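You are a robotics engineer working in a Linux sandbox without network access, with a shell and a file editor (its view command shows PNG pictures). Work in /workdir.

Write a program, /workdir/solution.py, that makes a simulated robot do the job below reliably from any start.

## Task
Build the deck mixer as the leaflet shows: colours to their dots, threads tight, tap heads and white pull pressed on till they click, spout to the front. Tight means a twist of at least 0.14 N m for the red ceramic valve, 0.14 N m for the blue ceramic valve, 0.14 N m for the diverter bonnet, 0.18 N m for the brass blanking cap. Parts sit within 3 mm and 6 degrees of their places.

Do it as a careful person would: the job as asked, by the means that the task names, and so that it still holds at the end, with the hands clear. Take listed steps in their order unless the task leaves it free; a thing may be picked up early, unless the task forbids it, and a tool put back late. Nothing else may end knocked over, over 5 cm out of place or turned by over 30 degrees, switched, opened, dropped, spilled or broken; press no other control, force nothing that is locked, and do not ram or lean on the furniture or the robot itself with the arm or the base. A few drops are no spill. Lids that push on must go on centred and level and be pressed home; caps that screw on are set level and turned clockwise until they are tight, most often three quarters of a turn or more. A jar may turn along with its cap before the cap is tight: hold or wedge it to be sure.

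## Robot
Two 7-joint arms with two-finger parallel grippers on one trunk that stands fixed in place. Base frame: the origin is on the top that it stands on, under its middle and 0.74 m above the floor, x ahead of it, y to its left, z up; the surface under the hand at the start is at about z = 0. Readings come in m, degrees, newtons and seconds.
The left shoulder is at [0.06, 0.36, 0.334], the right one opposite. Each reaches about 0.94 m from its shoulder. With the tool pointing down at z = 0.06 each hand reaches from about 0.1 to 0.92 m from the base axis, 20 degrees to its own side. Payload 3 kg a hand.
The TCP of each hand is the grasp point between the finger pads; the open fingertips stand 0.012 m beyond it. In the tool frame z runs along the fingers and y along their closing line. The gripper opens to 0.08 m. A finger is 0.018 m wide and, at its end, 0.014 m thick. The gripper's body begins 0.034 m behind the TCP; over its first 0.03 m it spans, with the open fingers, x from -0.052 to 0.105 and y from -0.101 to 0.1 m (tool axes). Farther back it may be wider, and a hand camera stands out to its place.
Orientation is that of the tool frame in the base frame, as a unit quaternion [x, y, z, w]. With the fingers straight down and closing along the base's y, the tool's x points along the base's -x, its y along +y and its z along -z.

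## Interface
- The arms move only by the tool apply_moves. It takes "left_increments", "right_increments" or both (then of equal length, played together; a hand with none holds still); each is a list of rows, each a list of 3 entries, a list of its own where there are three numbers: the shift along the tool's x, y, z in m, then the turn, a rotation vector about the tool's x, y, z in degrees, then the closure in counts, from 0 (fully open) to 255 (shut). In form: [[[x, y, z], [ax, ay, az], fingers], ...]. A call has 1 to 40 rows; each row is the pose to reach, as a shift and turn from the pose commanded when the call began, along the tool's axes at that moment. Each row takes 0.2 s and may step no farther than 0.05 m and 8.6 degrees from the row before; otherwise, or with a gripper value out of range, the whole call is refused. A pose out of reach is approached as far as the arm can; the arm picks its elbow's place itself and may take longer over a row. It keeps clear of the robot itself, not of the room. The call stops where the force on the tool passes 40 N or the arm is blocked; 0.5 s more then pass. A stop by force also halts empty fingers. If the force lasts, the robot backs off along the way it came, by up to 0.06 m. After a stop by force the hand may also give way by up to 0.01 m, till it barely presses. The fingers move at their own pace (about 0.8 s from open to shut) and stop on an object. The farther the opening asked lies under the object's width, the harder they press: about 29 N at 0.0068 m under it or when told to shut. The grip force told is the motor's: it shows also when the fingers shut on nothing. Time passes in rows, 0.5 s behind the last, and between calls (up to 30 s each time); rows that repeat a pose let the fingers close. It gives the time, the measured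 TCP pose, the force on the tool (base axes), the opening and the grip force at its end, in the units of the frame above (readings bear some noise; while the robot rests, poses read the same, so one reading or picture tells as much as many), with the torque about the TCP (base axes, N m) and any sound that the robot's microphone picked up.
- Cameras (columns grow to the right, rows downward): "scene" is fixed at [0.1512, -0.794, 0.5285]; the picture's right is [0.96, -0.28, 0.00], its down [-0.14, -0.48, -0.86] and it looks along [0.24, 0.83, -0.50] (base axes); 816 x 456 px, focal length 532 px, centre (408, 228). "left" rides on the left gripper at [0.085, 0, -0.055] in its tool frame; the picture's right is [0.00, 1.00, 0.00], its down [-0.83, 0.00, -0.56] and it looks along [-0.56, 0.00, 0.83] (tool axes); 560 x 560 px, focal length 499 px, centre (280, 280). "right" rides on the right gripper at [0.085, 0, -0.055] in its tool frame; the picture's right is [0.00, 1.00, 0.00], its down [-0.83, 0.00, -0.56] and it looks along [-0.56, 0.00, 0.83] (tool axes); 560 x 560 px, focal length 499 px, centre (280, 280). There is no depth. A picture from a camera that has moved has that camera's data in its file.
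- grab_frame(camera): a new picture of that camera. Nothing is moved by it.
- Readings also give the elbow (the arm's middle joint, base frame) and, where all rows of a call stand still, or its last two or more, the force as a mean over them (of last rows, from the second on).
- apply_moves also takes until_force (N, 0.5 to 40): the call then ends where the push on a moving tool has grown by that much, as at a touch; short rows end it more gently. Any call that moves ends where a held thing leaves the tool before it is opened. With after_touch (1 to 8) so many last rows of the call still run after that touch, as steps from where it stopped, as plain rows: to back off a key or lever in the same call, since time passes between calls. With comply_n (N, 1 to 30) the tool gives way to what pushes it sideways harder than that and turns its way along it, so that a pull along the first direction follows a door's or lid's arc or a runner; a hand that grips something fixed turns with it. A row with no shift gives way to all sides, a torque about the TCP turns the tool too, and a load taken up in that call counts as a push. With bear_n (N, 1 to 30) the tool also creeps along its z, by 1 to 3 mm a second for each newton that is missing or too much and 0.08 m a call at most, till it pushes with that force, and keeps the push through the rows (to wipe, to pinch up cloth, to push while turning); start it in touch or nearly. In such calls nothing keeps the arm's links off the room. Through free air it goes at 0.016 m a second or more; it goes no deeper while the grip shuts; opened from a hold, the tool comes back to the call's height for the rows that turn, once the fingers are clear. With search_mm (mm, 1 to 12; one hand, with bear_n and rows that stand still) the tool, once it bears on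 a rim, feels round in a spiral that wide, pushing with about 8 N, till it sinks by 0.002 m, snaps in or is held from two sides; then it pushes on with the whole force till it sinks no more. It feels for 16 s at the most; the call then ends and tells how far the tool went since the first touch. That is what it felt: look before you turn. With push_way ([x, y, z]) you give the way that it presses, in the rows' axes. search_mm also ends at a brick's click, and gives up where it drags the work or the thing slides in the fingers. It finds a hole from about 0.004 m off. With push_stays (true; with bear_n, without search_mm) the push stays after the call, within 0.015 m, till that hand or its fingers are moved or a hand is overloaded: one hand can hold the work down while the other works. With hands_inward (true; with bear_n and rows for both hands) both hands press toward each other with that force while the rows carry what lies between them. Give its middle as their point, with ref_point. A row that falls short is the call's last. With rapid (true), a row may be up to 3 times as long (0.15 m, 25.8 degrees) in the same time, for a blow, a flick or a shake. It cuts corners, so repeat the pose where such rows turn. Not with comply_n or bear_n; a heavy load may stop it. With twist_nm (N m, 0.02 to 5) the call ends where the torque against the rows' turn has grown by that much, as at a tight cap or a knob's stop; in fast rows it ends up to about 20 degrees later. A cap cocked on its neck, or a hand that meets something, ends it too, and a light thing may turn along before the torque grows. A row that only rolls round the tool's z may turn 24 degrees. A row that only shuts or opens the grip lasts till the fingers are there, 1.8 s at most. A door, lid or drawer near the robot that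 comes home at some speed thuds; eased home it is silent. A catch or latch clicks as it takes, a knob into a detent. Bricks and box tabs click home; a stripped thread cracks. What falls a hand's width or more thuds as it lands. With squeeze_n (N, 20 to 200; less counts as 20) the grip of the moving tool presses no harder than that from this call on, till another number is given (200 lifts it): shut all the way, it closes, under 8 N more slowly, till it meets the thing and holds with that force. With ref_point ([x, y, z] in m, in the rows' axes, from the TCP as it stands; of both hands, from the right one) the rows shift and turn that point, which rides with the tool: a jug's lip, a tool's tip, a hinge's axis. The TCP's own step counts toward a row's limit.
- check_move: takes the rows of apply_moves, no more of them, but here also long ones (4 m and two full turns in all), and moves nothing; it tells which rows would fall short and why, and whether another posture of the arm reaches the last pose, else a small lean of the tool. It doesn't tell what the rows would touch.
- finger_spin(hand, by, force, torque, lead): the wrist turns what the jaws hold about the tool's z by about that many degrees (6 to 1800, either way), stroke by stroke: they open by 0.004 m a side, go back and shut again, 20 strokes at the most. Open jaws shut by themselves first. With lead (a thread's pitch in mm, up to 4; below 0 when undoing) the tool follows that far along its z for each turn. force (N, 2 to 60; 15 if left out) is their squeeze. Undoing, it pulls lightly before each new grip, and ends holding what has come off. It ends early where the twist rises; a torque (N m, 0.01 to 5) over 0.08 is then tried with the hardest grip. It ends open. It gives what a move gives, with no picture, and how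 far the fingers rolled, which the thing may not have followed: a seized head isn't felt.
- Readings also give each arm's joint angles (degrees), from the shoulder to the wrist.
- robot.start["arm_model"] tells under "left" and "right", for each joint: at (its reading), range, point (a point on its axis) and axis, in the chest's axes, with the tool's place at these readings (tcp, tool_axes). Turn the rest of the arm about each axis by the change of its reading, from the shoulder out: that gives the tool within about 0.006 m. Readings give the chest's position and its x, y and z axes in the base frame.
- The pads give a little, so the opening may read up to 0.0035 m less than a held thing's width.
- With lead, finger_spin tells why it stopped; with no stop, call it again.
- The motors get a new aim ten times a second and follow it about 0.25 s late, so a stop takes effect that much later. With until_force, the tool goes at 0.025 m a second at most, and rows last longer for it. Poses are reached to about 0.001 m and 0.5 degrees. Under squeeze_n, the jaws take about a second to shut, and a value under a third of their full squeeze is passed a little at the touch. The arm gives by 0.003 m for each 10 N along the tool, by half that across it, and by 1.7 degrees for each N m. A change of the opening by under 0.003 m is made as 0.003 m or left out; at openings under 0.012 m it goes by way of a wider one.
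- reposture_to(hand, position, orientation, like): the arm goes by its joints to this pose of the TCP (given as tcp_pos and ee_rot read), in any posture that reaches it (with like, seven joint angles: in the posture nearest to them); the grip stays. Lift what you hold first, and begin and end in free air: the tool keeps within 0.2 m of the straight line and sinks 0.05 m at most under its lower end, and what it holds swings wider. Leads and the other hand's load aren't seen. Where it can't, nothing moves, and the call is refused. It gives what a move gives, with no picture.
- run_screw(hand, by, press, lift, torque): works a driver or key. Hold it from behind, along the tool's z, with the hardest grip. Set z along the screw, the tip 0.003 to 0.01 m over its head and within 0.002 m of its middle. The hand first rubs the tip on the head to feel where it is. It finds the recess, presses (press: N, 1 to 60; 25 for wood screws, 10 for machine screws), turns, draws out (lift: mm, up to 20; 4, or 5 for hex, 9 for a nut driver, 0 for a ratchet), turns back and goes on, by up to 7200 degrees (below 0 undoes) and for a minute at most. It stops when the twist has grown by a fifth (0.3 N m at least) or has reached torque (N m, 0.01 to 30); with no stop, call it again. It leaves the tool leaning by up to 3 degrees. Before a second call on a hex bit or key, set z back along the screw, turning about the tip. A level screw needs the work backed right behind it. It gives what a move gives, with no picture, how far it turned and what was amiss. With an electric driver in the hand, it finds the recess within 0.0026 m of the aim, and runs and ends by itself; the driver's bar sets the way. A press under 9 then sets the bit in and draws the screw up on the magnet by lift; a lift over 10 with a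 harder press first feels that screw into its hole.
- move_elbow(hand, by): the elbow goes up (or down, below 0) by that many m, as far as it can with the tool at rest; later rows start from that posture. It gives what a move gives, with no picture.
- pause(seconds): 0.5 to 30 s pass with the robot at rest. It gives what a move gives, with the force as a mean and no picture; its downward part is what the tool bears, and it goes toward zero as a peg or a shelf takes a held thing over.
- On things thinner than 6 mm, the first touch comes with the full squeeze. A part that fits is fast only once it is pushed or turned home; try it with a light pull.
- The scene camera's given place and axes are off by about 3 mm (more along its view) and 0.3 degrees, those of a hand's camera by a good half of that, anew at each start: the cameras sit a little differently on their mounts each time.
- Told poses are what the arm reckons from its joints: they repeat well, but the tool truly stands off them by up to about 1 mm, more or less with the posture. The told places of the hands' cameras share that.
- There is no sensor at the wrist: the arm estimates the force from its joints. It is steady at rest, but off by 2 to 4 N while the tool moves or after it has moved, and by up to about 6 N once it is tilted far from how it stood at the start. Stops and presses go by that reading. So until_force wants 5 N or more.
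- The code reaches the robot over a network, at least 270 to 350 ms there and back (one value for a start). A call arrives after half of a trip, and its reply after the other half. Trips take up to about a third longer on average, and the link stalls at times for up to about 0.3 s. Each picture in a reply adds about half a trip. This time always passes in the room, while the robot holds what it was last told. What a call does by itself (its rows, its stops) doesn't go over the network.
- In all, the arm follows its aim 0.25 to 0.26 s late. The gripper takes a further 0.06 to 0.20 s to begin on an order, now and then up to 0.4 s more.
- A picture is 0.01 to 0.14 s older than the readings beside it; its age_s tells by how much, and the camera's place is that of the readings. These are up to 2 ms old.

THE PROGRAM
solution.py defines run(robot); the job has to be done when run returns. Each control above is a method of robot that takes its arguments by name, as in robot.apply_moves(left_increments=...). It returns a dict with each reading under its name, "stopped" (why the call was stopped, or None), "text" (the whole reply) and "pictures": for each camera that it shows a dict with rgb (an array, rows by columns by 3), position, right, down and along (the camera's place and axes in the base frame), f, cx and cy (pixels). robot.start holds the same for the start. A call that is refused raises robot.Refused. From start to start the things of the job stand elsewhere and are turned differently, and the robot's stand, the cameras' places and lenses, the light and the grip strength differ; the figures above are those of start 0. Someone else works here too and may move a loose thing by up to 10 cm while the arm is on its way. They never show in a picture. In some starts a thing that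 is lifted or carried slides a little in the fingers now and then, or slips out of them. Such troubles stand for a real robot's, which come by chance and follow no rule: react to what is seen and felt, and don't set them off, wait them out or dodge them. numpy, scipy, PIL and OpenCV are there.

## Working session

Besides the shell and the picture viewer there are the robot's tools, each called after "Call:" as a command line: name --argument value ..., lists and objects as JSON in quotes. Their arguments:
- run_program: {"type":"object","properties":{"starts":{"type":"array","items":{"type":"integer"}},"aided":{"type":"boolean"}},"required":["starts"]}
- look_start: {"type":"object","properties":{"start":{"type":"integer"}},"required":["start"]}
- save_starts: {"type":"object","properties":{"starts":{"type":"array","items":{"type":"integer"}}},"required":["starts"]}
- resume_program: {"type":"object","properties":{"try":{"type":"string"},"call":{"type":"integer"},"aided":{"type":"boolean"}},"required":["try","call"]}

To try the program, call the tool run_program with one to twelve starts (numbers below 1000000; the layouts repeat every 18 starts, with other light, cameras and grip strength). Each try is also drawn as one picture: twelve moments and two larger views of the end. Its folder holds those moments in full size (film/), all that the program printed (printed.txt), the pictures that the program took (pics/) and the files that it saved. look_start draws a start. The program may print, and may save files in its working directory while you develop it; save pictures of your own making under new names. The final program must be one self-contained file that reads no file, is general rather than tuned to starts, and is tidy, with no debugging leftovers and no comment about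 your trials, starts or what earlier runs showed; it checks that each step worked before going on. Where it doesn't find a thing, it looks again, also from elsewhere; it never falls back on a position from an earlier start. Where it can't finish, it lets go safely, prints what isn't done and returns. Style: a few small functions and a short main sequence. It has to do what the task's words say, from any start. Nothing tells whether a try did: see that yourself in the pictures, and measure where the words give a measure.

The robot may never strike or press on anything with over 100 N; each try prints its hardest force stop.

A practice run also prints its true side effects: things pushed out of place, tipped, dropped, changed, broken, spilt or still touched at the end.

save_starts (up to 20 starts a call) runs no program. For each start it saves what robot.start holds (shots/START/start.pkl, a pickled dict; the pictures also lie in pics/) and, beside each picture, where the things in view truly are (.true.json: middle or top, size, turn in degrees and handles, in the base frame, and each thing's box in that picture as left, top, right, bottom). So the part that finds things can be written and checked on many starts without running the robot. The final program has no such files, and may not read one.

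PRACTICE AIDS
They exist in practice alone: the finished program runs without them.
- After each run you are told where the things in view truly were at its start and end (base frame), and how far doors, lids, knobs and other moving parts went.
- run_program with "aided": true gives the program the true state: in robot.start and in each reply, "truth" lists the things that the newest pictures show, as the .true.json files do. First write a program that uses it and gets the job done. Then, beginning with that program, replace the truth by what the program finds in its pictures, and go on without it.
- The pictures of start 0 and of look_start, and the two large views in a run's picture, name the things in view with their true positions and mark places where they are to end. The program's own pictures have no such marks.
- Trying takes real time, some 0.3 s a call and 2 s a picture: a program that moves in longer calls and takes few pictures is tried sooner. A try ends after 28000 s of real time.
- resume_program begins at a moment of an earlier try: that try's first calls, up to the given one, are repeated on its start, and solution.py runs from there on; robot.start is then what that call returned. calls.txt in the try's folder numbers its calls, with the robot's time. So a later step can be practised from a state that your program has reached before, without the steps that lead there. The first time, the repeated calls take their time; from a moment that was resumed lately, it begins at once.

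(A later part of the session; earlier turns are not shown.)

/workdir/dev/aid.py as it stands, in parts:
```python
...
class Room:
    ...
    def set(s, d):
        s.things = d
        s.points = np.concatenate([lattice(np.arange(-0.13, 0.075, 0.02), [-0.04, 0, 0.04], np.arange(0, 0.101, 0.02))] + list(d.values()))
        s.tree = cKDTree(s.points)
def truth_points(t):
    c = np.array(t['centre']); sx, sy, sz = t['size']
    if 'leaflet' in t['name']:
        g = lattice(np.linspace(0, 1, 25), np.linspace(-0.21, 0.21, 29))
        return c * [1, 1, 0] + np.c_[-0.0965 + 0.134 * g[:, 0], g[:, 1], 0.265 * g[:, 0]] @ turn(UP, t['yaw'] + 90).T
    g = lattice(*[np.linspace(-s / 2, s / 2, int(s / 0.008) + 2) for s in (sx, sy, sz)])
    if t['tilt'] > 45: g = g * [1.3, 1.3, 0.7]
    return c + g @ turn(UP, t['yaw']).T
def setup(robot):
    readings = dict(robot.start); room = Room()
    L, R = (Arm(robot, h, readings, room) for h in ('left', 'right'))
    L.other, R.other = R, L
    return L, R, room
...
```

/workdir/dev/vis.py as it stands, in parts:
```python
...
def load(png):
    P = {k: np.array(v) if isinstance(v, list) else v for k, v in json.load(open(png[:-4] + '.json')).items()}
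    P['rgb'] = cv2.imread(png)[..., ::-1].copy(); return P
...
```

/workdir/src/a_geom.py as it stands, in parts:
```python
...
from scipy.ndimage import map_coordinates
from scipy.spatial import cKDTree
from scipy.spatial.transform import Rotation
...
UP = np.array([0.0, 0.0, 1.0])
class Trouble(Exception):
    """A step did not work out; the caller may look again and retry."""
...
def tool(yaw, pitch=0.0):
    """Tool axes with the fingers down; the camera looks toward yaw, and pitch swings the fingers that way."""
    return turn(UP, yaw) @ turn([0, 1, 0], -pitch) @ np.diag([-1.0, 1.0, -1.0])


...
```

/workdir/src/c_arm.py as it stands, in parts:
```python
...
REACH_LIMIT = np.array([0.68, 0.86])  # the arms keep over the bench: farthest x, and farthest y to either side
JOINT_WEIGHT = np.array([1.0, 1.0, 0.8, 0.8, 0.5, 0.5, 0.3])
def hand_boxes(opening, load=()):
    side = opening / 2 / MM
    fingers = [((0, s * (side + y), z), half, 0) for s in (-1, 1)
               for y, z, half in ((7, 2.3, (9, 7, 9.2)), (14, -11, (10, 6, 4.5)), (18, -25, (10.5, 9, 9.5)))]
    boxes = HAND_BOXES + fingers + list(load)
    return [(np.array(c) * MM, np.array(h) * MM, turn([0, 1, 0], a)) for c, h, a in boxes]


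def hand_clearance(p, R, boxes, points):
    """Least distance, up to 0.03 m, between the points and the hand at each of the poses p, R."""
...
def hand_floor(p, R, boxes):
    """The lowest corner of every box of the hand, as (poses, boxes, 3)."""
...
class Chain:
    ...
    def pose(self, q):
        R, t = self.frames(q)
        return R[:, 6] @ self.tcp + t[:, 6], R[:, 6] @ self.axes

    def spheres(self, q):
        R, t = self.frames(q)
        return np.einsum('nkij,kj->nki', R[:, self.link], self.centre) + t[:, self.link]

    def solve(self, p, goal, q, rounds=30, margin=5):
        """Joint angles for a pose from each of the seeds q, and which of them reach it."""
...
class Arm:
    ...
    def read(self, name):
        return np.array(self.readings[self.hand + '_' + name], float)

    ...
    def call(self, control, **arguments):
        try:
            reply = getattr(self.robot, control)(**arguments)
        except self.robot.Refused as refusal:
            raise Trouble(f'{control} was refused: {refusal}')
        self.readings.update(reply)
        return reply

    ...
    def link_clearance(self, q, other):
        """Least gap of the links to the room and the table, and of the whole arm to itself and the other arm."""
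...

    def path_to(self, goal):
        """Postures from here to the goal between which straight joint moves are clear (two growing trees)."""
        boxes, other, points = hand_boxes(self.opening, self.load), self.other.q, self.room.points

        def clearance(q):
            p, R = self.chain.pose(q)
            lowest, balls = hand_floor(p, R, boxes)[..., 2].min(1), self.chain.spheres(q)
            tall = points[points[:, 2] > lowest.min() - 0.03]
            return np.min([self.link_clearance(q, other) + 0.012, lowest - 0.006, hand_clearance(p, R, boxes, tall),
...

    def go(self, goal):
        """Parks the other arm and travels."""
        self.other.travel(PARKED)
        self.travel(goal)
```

Call:
run_program --starts '[10]' --aided true

```text
start 10: the program crashed; ended at 31 s after 18 calls; force stops 0; side effects: mixer seal1 is still touched; picture: runs/009_start10/film.png
truly, at the start (base frame, m): chrome mixer body middle [0.316, -0.095, 0.034], turned -90.0 degrees; chrome shroud middle [0.174, 0.128, 0.019], turned -45.0 degrees; black seat seal middle [0.227, -0.489, 0.005], turned 85.0 degrees; chrome shroud middle [0.414, -0.508, 0.019], turned 18.0 degrees; diverter piston middle [0.397, -0.011, 0.028], turned 161.0 degrees; green check valve middle [0.412, -0.201, 0.018], turned 79.0 degrees; swivel spout middle [0.391, -0.4, 0.068], turned -90.0 degrees; red ceramic valve middle [0.255, -0.345, 0.029], turned -90.0 degrees; red tap head middle [0.33, 0.19, 0.019], turned -90.0 degrees; blue ceramic valve middle [0.255, 0.155, 0.029], turned -90.0 degrees; blue tap head middle [0.255, -0.415, 0.019], turned -90.0 degrees; diverter bonnet middle [0.407, 0.316, 0.008], turned 164.0 degrees; white diverter pull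 middle [0.415, 0.21, 0.015], turned -90.0 degrees; brass blanking cap middle [0.447, -0.286, 0.017], turned -54.0 degrees; mixer leaflet middle [0.616, -0.065, 0.133], turned -89.0 degrees; green parts board middle [0.345, -0.095, 0.015], turned -90.0 degrees
truly, at the end (base frame, m): chrome shroud middle [0.174, 0.128, 0.019], turned -45.0 degrees; black seat seal middle [0.227, -0.489, 0.064], turned 85.0 degrees; chrome shroud middle [0.414, -0.508, 0.019], turned 18.0 degrees; swivel spout middle [0.391, -0.4, 0.068], turned -90.0 degrees; red ceramic valve middle [0.255, -0.345, 0.029], turned -90.0 degrees; blue tap head middle [0.255, -0.415, 0.019], turned -90.0 degrees; brass blanking cap middle [0.447, -0.286, 0.017], turned -54.0 degrees; green parts board middle [0.345, -0.095, 0.015], turned -90.0 degrees
PICK black seat seal right cost 114 gap 0.020 [  -8.    9.  -37.  159. -159.  -15.   -5.] [ 0.227  -0.489   0.0175]
   grip [ 0.2271 -0.4887  0.0186] F [-0.6  0.4  1.3] Tz 0.25 w 0.0207 g 28.8 None
   lift [ 0.2263 -0.4883  0.0778] F [-0.2 -0.2 -0.2] Tz -0.09 w 0.0207 g 29.3 None
Traceback (most recent call last):
  File "solution.py", line 455, in run
    t = j.get('seal'); a = j.pick(t); p, Rt = j.above(a, t, (0, y), 0.0465); j.down(a, p, Rt, 0.009); j.release(a, t)
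                                              ~~~~~~~^^^^^^^^^^^^^^^^^^^^^^
  File "solution.py", line 437, in above
    c, _, q, Rt, gap = s.plan((a,), p, a.opening + 0.006, yaws, 0.05)
                       ~~~~~~^^^^^^^^^^^^^^^^^^^^^^^^^^^^^^^^^^^^^^^^
  File "solution.py", line 415, in plan
    return min(best, key=lambda b: b[0])
ValueError: min() iterable argument is empty
```

```bash
cd /workdir; cat $(ls -d runs/* | tail -1)/printed.txt | cut -c1-420
```

```text
PICK black seat seal right cost 114 gap 0.020 [  -8.    9.  -37.  159. -159.  -15.   -5.] [ 0.227  -0.489   0.0175]
   grip [ 0.2271 -0.4887  0.0186] F [-0.6  0.4  1.3] Tz 0.25 w 0.0207 g 28.8 None
   lift [ 0.2263 -0.4883  0.0778] F [-0.2 -0.2 -0.2] Tz -0.09 w 0.0207 g 29.3 None
Traceback (most recent call last):
  File "solution.py", line 455, in run
    t = j.get('seal'); a = j.pick(t); p, Rt = j.above(a, t, (0, y), 0.0465); j.down(a, p, Rt, 0.009); j.release(a, t)
                                              ~~~~~~~^^^^^^^^^^^^^^^^^^^^^^
  File "solution.py", line 437, in above
    c, _, q, Rt, gap = s.plan((a,), p, a.opening + 0.006, yaws, 0.05)
                       ~~~~~~^^^^^^^^^^^^^^^^^^^^^^^^^^^^^^^^^^^^^^^^
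  File "solution.py", line 415, in plan
    return min(best, key=lambda b: b[0])
ValueError: min() iterable argument is empty
```

```bash
cd /workdir; sed -i 's/c, _, q, Rt, gap = s.plan((a,), p, a.opening + 0.006, yaws, 0.05)/c, _, q, Rt, gap = s.plan((a,), p + UP * 0.008, a.opening + 0.006, yaws, 0.042)/' dev/e6.py; cat src/a_geom.py src/c_arm.py dev/aid.py dev/e6.py > solution.py
```

```text
(no output)
```

Call:
run_program --starts '[10]' --aided true

```text
start 10: the program crashed; ended at 33 s after 20 calls; force stops 0; side effects: mixer seal1 is still touched; picture: runs/010_start10/film.png
truly, at the start (base frame, m): chrome mixer body middle [0.316, -0.095, 0.034], turned -90.0 degrees; chrome shroud middle [0.174, 0.128, 0.019], turned -45.0 degrees; black seat seal middle [0.227, -0.489, 0.005], turned 85.0 degrees; chrome shroud middle [0.414, -0.508, 0.019], turned 18.0 degrees; diverter piston middle [0.397, -0.011, 0.028], turned 161.0 degrees; green check valve middle [0.412, -0.201, 0.018], turned 79.0 degrees; swivel spout middle [0.391, -0.4, 0.068], turned -90.0 degrees; red ceramic valve middle [0.255, -0.345, 0.029], turned -90.0 degrees; red tap head middle [0.33, 0.19, 0.019], turned -90.0 degrees; blue ceramic valve middle [0.255, 0.155, 0.029], turned -90.0 degrees; blue tap head middle [0.255, -0.415, 0.019], turned -90.0 degrees; diverter bonnet middle [0.407, 0.316, 0.008], turned 164.0 degrees; white diverter pull middle [0.415, 0.21, 0.015], turned -90.0 degrees; brass blanking cap middle [0.447, -0.286, 0.017], turned -54.0 degrees; mixer leaflet middle [0.616, -0.065, 0.133], turned -89.0 degrees; green parts board middle [0.345, -0.095, 0.015], turned -90.0 degrees
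truly, at the end (base frame, m): chrome shroud middle [0.174, 0.128, 0.019], turned -45.0 degrees; black seat seal middle [0.227, -0.489, 0.065], turned 84.0 degrees; chrome shroud middle [0.414, -0.508, 0.019], turned 18.0 degrees; swivel spout middle [0.391, -0.4, 0.068], turned -90.0 degrees; red ceramic valve middle [0.255, -0.345, 0.029], turned -90.0 degrees; blue tap head middle [0.255, -0.415, 0.019], turned -90.0 degrees; brass blanking cap middle [0.447, -0.286, 0.017], turned -54.0 degrees; green parts board middle [0.345, -0.095, 0.015], turned -90.0 degrees
PICK black seat seal right cost 114 gap 0.020 [  -8.    9.  -37.  159. -159.  -15.   -5.] [ 0.227  -0.489   0.0175]
   grip [ 0.2267 -0.4889  0.0175] F [1.3 1.  0.7] Tz 0.31 w 0.0207 g 28.9 None
   lift [ 0.2262 -0.4888  0.0772] F [0.9 0.2 0. ] Tz -0.09 w 0.0207 g 28.9 None
  above cost 37 gap 0.009 [ 56.   6.   1. 150.  -0.  24.  -3.] [0.2985 0.005  0.064 ]
Traceback (most recent call last):
  File "solution.py", line 198, in call
    reply = getattr(self.robot, control)(**arguments)
Refused: it found no way there; nothing moved

During handling of the above exception, another exception occurred:

Traceback (most recent call last):
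  File "solution.py", line 455, in run
    t = j.get('seal'); a = j.pick(t); p, Rt = j.above(a, t, (0, y), 0.0465); j.down(a, p, Rt, 0.009); j.release(a, t)
                                              ~~~~~~~^^^^^^^^^^^^^^^^^^^^^^
  File "solution.py", line 439, in above
    a.go(q); a.move(p + UP * 0.05, Rt, settle=2); s.grab(a, 'above ' + t['name'])
    ~~~~^^^
  File "solution.py", line 332, in go
    self.travel(goal)
    ~~~~~~~~~~~^^^^^^
  File "solution.py", line 324, in travel
    reply = self.call('reposture_to', hand=self.hand, position=p[0].tolist(), like=q.tolist(),
  File "solution.py", line 200, in call
    raise Trouble(f'{control} was refused: {refusal}')
<run_path>.Trouble: reposture_to was refused: it found no way there; nothing moved
```

```bash
cd /workdir; cat $(ls -d runs/* | tail -1)/printed.txt | cut -c1-420 | head -n 48
```

```text
PICK black seat seal right cost 114 gap 0.020 [  -8.    9.  -37.  159. -159.  -15.   -5.] [ 0.227  -0.489   0.0175]
   grip [ 0.2267 -0.4889  0.0175] F [1.3 1.  0.7] Tz 0.31 w 0.0207 g 28.9 None
   lift [ 0.2262 -0.4888  0.0772] F [0.9 0.2 0. ] Tz -0.09 w 0.0207 g 28.9 None
  above cost 37 gap 0.009 [ 56.   6.   1. 150.  -0.  24.  -3.] [0.2985 0.005  0.064 ]
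Traceback (most recent call last):
  File "solution.py", line 198, in call
    reply = getattr(self.robot, control)(**arguments)
Refused: it found no way there; nothing moved

During handling of the above exception, another exception occurred:

Traceback (most recent call last):
  File "solution.py", line 455, in run
    t = j.get('seal'); a = j.pick(t); p, Rt = j.above(a, t, (0, y), 0.0465); j.down(a, p, Rt, 0.009); j.release(a, t)
                                              ~~~~~~~^^^^^^^^^^^^^^^^^^^^^^
  File "solution.py", line 439, in above
    a.go(q); a.move(p + UP * 0.05, Rt, settle=2); s.grab(a, 'above ' + t['name'])
    ~~~~^^^
  File "solution.py", line 332, in go
    self.travel(goal)
    ~~~~~~~~~~~^^^^^^
  File "solution.py", line 324, in travel
    reply = self.call('reposture_to', hand=self.hand, position=p[0].tolist(), like=q.tolist(),
  File "solution.py", line 200, in call
    raise Trouble(f'{control} was refused: {refusal}')
<run_path>.Trouble: reposture_to was refused: it found no way there; nothing moved
```

```bash
cd /workdir; tail -n 5 runs/010_start10/calls.txt; cat > dev/o1.py <<'E'
exec(open('src/a_geom.py').read()+open('src/c_arm.py').read()+open('dev/aid.py').read())
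np.set_printoptions(precision=3, suppress=True, linewidth=200)
class Rb: start=pickle.load(open('shots/10/start.pkl','rb'))
L,R,room=setup(Rb)
log=pickle.load(open('runs/010_start10/log.pkl','rb'))
l=log[-1]; print(l['q'])
T=[t for t in log[0]['truth'] if 'board' not in t['name'] and 'seal' not in t['name']]
room.set({i:truth_points(t) for i,t in enumerate(T)})
for h in ('left','right'): R.readings[h+'_joint angles']=l['q'][h]
R.readings['right_width']=0.02
for k in range(3):
  path=R.path_to(np.array([56,6,1,150,0,24,-3.]))
  for a,b in zip(path,path[1:]):
    q=np.linspace(a,b,int(np.abs(b - a)[:6].max() / 55) + 2)
    for qq,p,c in zip(q,R.chain.pose(q)[0],R.link_clearance(q,L.q)): print(qq.round(0),p,c.round(3))
  print()
E
python3 dev/o1.py
```

```text
15 26.5 s apply_moves
16 28.4 s apply_moves
17 30.4 s apply_moves
18 30.7 s grab_frame
19 32.1 s reposture_to
{'right': array([  -4.4,    9.3,  -42. ,  159.6, -155.4,  -15.1,   -9.6]), 'left': array([-63.3, -45.1,  -1.3, 150. ,  -0.9,  75. ,   0.9])}
[  -4.    9.  -42.  160. -155.  -15.  -10.] [ 0.226 -0.489  0.077] 0.071
[  35.   12.  -82.  161. -157.  -20.   -8.] [ 0.21  -0.496  0.1  ] 0.033
[  75.   14. -122.  162. -158.  -26.   -6.] [ 0.217 -0.496  0.138] 0.033
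[  75.   14. -122.  162. -158.  -26.   -6.] [ 0.217 -0.496  0.138] 0.033
[  77.   15. -100.  150. -118.   -3.  -16.] [ 0.458 -0.482  0.163] 0.09
[  77.   15. -100.  150. -118.   -3.  -16.] [ 0.458 -0.482  0.163] 0.09
[ 71.   0. -55. 134. -77.   4. -12.] [ 0.597 -0.134  0.301] 0.146
[ 65. -14. -10. 119. -36.  12.  -8.] [0.402 0.155 0.622] 0.155
[ 59. -29.  35. 103.   6.  20.  -3.] [-0.093  0.163  0.845] 0.113
[ 59. -29.  35. 103.   6.  20.  -3.] [-0.093  0.163  0.845] 0.113
[ 45. -28.  13. 124.  36.  44. -43.] [0.281 0.118 0.595] 0.099
[ 45. -28.  13. 124.  36.  44. -43.] [0.281 0.118 0.595] 0.099
[ 56.   6.   1. 150.   0.  24.  -3.] [0.296 0.005 0.116] 0.152

[  -4.    9.  -42.  160. -155.  -15.  -10.] [ 0.226 -0.489  0.077] 0.071
[ -19.   -7.  -56.  152. -128.    3.   30.] [ 0.244 -0.733  0.177] 0.094
[ -19.   -7.  -56.  152. -128.    3.   30.] [ 0.244 -0.733  0.177] 0.094
[  6.  -2. -37. 151. -85.  10.  19.] [ 0.48  -0.546  0.182] 0.101
[ 31.   2. -18. 151. -43.  17.   8.] [ 0.508 -0.24   0.157] 0.12
[ 56.   6.   1. 150.   0.  24.  -3.] [0.296 0.005 0.116] 0.152

[  -4.    9.  -42.  160. -155.  -15.  -10.] [ 0.226 -0.489  0.077] 0.071
[  -9.   18.  -46.  145. -133.   -8.   30.] [ 0.3   -0.639  0.077] 0.13
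[  -9.   18.  -46.  145. -133.   -8.   30.] [ 0.3   -0.639  0.077] 0.13
[  6.   9. -39. 147. -84.  14.  32.] [ 0.459 -0.6    0.132] 0.114
[ 21.  -1. -32. 148. -35.  37.  35.] [ 0.48  -0.473  0.164] 0.13
[ 35. -11. -25. 150.  14.  59.  37.] [ 0.401 -0.25   0.198] 0.162
[ 35. -11. -25. 150.  14.  59.  37.] [ 0.401 -0.25   0.198] 0.162
[ 56.   6.   1. 150.   0.  24.  -3.] [0.296 0.005 0.116] 0.152
```

```bash
cd /workdir; python3 - <<'E'
s=open('src/c_arm.py').read()
i=s.index('    def path_to(self, goal):'); j=s.index('    def go(self, goal):')
s=s[:i]+'''    def path_to(self, goal, barred):
        """A short chain of postures to the goal, joined by clear straight joint moves that avoid the barred ones."""
        chain, boxes, other = self.chain, hand_boxes(self.opening, self.load), self.other.q

        def clearance(q):
            p, R = chain.pose(q)
            lowest = hand_floor(p, R, boxes)[..., 2].min(1)
            tall = self.room.points[self.room.points[:, 2] > lowest.min() - 0.03]
            inside = REACH_LIMIT - np.abs(chain.spheres(q)[..., :2]) - chain.radius[:, None]
            return np.min([self.link_clearance(q, other) + 0.005, lowest - 0.006, inside.min((1, 2)),
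                           hand_clearance(p, R, boxes, tall)], 0)

        def clear(a, b):
            q = np.linspace(a, b, int(np.abs(b - a).max() / 2.5) + 2)
            away = np.abs(q[:, None] - ends).max(2)
            if any(((np.abs(q - bad).max(1) < 8) & (away.min(1) > 8)).any() for bad in barred):
                return False
            return (clearance(q) >= np.minimum((allowed + away * 0.0004).min(1), 0.02)).all()

        ends = np.array([self.q, goal])
        allowed = np.minimum(clearance(ends), 0.02) - 0.002
        if not barred and clear(*ends):
            return ends
        p, R = chain.pose(ends)
        lifted = np.concatenate([chain.solve(p + UP * rise, R, ends)[0] for rise in (0.04, 0.08, 0.14, 0.2)])
        spread = self.random.normal(size=(300, 7)) * self.random.uniform(0.2, 1.3, (300, 1)) * [25, 20, 25, 18, 25, 22, 25]
        between = ends[0] + self.random.uniform(0, 1, (300, 1)) * (ends[1] - ends[0]) + spread - [0, 10, 0, 5, 0, 0, 0]
        nodes = np.clip(np.r_[lifted, between], chain.low + 6, chain.high - 6)
        nodes = np.r_[ends, nodes[clearance(nodes) > 0.02]]
        cost, known = np.linalg.norm((nodes[:, None] - nodes) * JOINT_WEIGHT, axis=2) + 15, set()
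        cost[0, 1] = cost[1, 0] = 0
        for _ in range(600):
            before, route = dijkstra(cost, indices=1, return_predecessors=True)[1], [0]
            while route[-1] > 1 or len(route) == 1:
                route.append(before[route[-1]])
            if route[-1] != 1:
                break
            for i, j in zip(route, route[1:]):
                if (i, j) not in known and not clear(nodes[i], nodes[j]):
                    cost[i, j] = cost[j, i] = 0
                    break
                known.add((i, j))
            else:
                return nodes[route]
        raise Trouble('no clear way for the arm')

    def travel(self, goal):
        """Goes by the joints to the goal posture, in hops short enough to keep to the planned way."""
        barred = []
        while np.abs(goal - self.q).max() > 3:
            path = self.path_to(goal, barred)
            hops = [q for a, b in zip(path, path[1:]) for q in np.linspace(a, b, int(np.abs(b - a)[:6].max() / 55) + 2)[1:]]
            for q in hops:
                p, R = self.chain.pose(q)
                try:
                    reply = self.call('reposture_to', hand=self.hand, position=p[0].tolist(), like=q.tolist(),
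                                      orientation=Rotation.from_matrix(R[0]).as_quat().tolist())
                except Trouble:
                    barred += [q, (q + self.q) / 2]
                    if len(barred) > 6:
                        raise
                    break
                if reply['stopped']:
                    raise Trouble(reply['stopped'])
            else:
                return

'''+s[j:]
open('src/c_arm.py','w').write(s)
s=open('src/a_geom.py').read()
s=s.replace("from scipy.spatial import","from scipy.sparse.csgraph import dijkstra\nfrom scipy.spatial import")
open('src/a_geom.py','w').write(s)
E
sed -i 's/R.path_to(np.array(\[56,6,1,150,0,24,-3.\]))/R.path_to(np.array([56,6,1,150,0,24,-3.]),[])/' dev/o1.py; time python3 dev/o1.py
cat > dev/e7.py <<'E'

def run(robot):
    np.set_printoptions(precision=3, suppress=True, linewidth=200)
    robot.start['arm_model'] = pickle.load(open('/workdir/shots/10/start.pkl', 'rb'))['arm_model']
    L, R, room = setup(robot); R.grip = 255
    print(R.q)
    def hop(q):
        p, Rt = R.chain.pose(q)
        try:
            R.call('reposture_to', hand='right', position=p[0].tolist(), like=list(q), orientation=Rotation.from_matrix(Rt[0]).as_quat().tolist()); r = R.q
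        except Trouble as e: r = str(e)[24:50]
        print(np.round(q), p[0], R.link_clearance(np.array([q]), L.q), r)
    a = R.q; b = np.array([75, 14, -122, 162, -158, -26, -6.])
    for k in (0.2, 0.4, 0.6, 0.8, 1): hop(a + (b - a) * k)
    hop(a)
    # toward the base with an ordinary posture
    for q in R.path_to(np.array([0, -20, 0, 150, 0, 60, 0.]), [])[1:]: hop(q)
    for pitch, ds in ((-30, (0.22, 0.19, 0.17, 0.15)), (-45, (0.17, 0.15, 0.13, 0.11))):
        for d in ds:
            q, ok = R.chain.solve(np.array([0.06 + d * 0.5, -0.36 - d * 0.866, 0.1]), tool(-60, pitch), [-60, 0, 0, 160, 0, 50, 0], margin=2)
            print(pitch, d, ok, end=' '); hop(q[0])
E
cat src/a_geom.py src/c_arm.py dev/aid.py dev/e7.py > solution.py
```

```text
{'right': array([  -4.4,    9.3,  -42. ,  159.6, -155.4,  -15.1,   -9.6]), 'left': array([-63.3, -45.1,  -1.3, 150. ,  -0.9,  75. ,   0.9])}
[  -4.    9.  -42.  160. -155.  -15.  -10.] [ 0.226 -0.489  0.077] 0.071
[ -12.    9.  -43.  168. -135.    3.  -29.] [ 0.197 -0.512  0.046] 0.022
[ -12.    9.  -43.  168. -135.    3.  -29.] [ 0.197 -0.512  0.046] 0.022
[   6.   -4.  -37.  150. -126.   -5.   -2.] [ 0.452 -0.494  0.183] 0.114
[   6.   -4.  -37.  150. -126.   -5.   -2.] [ 0.452 -0.494  0.183] 0.114
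[ 22.  -1. -25. 150. -84.   5.  -2.] [ 0.525 -0.306  0.184] 0.106
[ 39.   3. -12. 150. -42.  14.  -3.] [ 0.469 -0.124  0.158] 0.122
[ 56.   6.   1. 150.   0.  24.  -3.] [0.296 0.005 0.116] 0.152

[  -4.    9.  -42.  160. -155.  -15.  -10.] [ 0.226 -0.489  0.077] 0.071
[  -3.    0.  -48.  152. -145.   -4.   -8.] [ 0.326 -0.596  0.132] 0.112
[  -3.    0.  -48.  152. -145.   -4.   -8.] [ 0.326 -0.596  0.132] 0.112
[   2.   -3.  -39.  150. -131.   -8.  -10.] [ 0.423 -0.521  0.172] 0.116
[   2.   -3.  -39.  150. -131.   -8.  -10.] [ 0.423 -0.521  0.172] 0.116
[ 20.   0. -26. 150. -87.   3.  -8.] [ 0.521 -0.33   0.178] 0.106
[ 38.   3. -12. 150. -44.  13.  -5.] [ 0.476 -0.135  0.156] 0.121
[ 56.   6.   1. 150.   0.  24.  -3.] [0.296 0.005 0.116] 0.152

[  -4.    9.  -42.  160. -155.  -15.  -10.] [ 0.226 -0.489  0.077] 0.071
[  -8.   -2.  -47.  154. -141.  -12.   13.] [ 0.313 -0.576  0.139] 0.101
[  -8.   -2.  -47.  154. -141.  -12.   13.] [ 0.313 -0.576  0.139] 0.101
[  11.   -4.  -30.  153. -101.  -10.    3.] [ 0.479 -0.368  0.19 ] 0.093
[ 31.  -6. -12. 153. -62.  -8.  -6.] [ 0.48  -0.108  0.248] 0.104
[ 31.  -6. -12. 153. -62.  -8.  -6.] [ 0.48  -0.108  0.248] 0.104
[ 43.   0.  -6. 151. -31.   8.  -5.] [ 0.425 -0.038  0.185] 0.125
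[ 56.   6.   1. 150.   0.  24.  -3.] [0.296 0.005 0.116] 0.152

real	0m15.862s
user	0m15.784s
sys	0m0.070s
```

Call:
resume_program --try "runs/010_start10" --call 18

```text
start 10: the program ran to its end; ended at 41 s after 15 calls; force stops 0; side effects: mixer seal1 is still touched; picture: runs/011_start10/film.png
truly, at the start (base frame, m): chrome mixer body middle [0.316, -0.095, 0.034], turned -90.0 degrees; chrome shroud middle [0.174, 0.128, 0.019], turned -45.0 degrees; black seat seal middle [0.227, -0.489, 0.005], turned 85.0 degrees; chrome shroud middle [0.414, -0.508, 0.019], turned 18.0 degrees; diverter piston middle [0.397, -0.011, 0.028], turned 161.0 degrees; green check valve middle [0.412, -0.201, 0.018], turned 79.0 degrees; swivel spout middle [0.391, -0.4, 0.068], turned -90.0 degrees; red ceramic valve middle [0.255, -0.345, 0.029], turned -90.0 degrees; red tap head middle [0.33, 0.19, 0.019], turned -90.0 degrees; blue ceramic valve middle [0.255, 0.155, 0.029], turned -90.0 degrees; blue tap head middle [0.255, -0.415, 0.019], turned -90.0 degrees; diverter bonnet middle [0.407, 0.316, 0.008], turned 164.0 degrees; white diverter pull middle [0.415, 0.21, 0.015], turned -90.0 degrees; brass blanking cap middle [0.447, -0.286, 0.017], turned -54.0 degrees; mixer leaflet middle [0.616, -0.065, 0.133], turned -89.0 degrees; green parts board middle [0.345, -0.095, 0.015], turned -90.0 degrees
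truly, at the end (base frame, m): black seat seal middle [0.213, -0.495, 0.125], turned 83.0 degrees; chrome shroud middle [0.414, -0.508, 0.019], turned 18.0 degrees; green check valve middle [0.412, -0.201, 0.018], turned 79.0 degrees; swivel spout middle [0.391, -0.4, 0.068], turned -90.0 degrees; red ceramic valve middle [0.255, -0.345, 0.029], turned -90.0 degrees; blue tap head middle [0.255, -0.415, 0.019], turned -90.0 degrees; brass blanking cap middle [0.447, -0.286, 0.017], turned -54.0 degrees; green parts board middle [0.345, -0.095, 0.015], turned -90.0 degrees
[  -4.5    9.3  -41.9  159.6 -155.3  -15.    -9.6]
[  11.   10.  -58.  160. -156.  -17.   -9.] [ 0.216 -0.491  0.084] [0.053] [  11.6   10.   -57.7  160.1 -156.6  -17.    -8. ]
[  27.   11.  -74.  161. -156.  -19.   -8.] [ 0.21  -0.493  0.094] [0.038] [  27.5   11.1  -73.8  160.5 -157.1  -19.3   -7.1]
[  43.   12.  -90.  161. -157.  -22.   -7.] [ 0.207 -0.496  0.107] [0.029] [  43.7   13.1  -91.2  161.3 -154.6  -21.9  -10.4]
[  59.   13. -106.  162. -157.  -24.   -7.] [ 0.209 -0.496  0.122] [0.027] [  57.9   14.1 -105.1  161.6 -155.9  -24.2   -8.3]
[  75.   14. -122.  162. -158.  -26.   -6.] [ 0.213 -0.493  0.137] [0.03] [  70.2   16.4 -118.9  162.6 -153.2  -27.   -12.2]
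[  -4.    9.  -42.  160. -155.  -15.  -10.] [ 0.227 -0.489  0.077] [0.071] : it found no way there; n
[  0. -20.   0. 150.   0.  60.   0.] [ 0.427 -0.36   0.257] [0.152] : it found no way there; n
-30 0.22 [ True] [-60.  -7.   0. 168.   0.  49.  -0.] [ 0.17  -0.551  0.1  ] [0.085] : it found no way there; n
-30 0.19 [False] [-59. -11.  -1. 172.  -0.  49.   0.] [ 0.157 -0.528  0.1  ] [0.061] : it found no way there; n
-30 0.17 [False] [-27. -13. -37. 172. -11.  51.   8.] [ 0.153 -0.521  0.099] [0.056] : it found no way there; n
-30 0.15 [ True] [ -4. -96. -99. 172. -76. 114.  55.] [ 0.135 -0.49   0.1  ] [-0.041] : it found no way there; n
-45 0.17 [ True] [-60.  -3.   0. 166.   0.  61.  -0.] [ 0.145 -0.507  0.1  ] [0.064] : it found no way there; n
-45 0.15 [ True] [-60.  -5.   0. 170.   0.  61.  -0.] [ 0.135 -0.49   0.1  ] [0.045] : it found no way there; n
-45 0.13 [False] [-59.  -7.  -1. 172.  -0.  60.   0.] [ 0.128 -0.477  0.099] [0.033] : it found no way there; n
-45 0.11 [False] [-56.  -5.  -4. 172.  -0.  61.   0.] [ 0.124 -0.471  0.097] [0.026] : it found no way there; n
```

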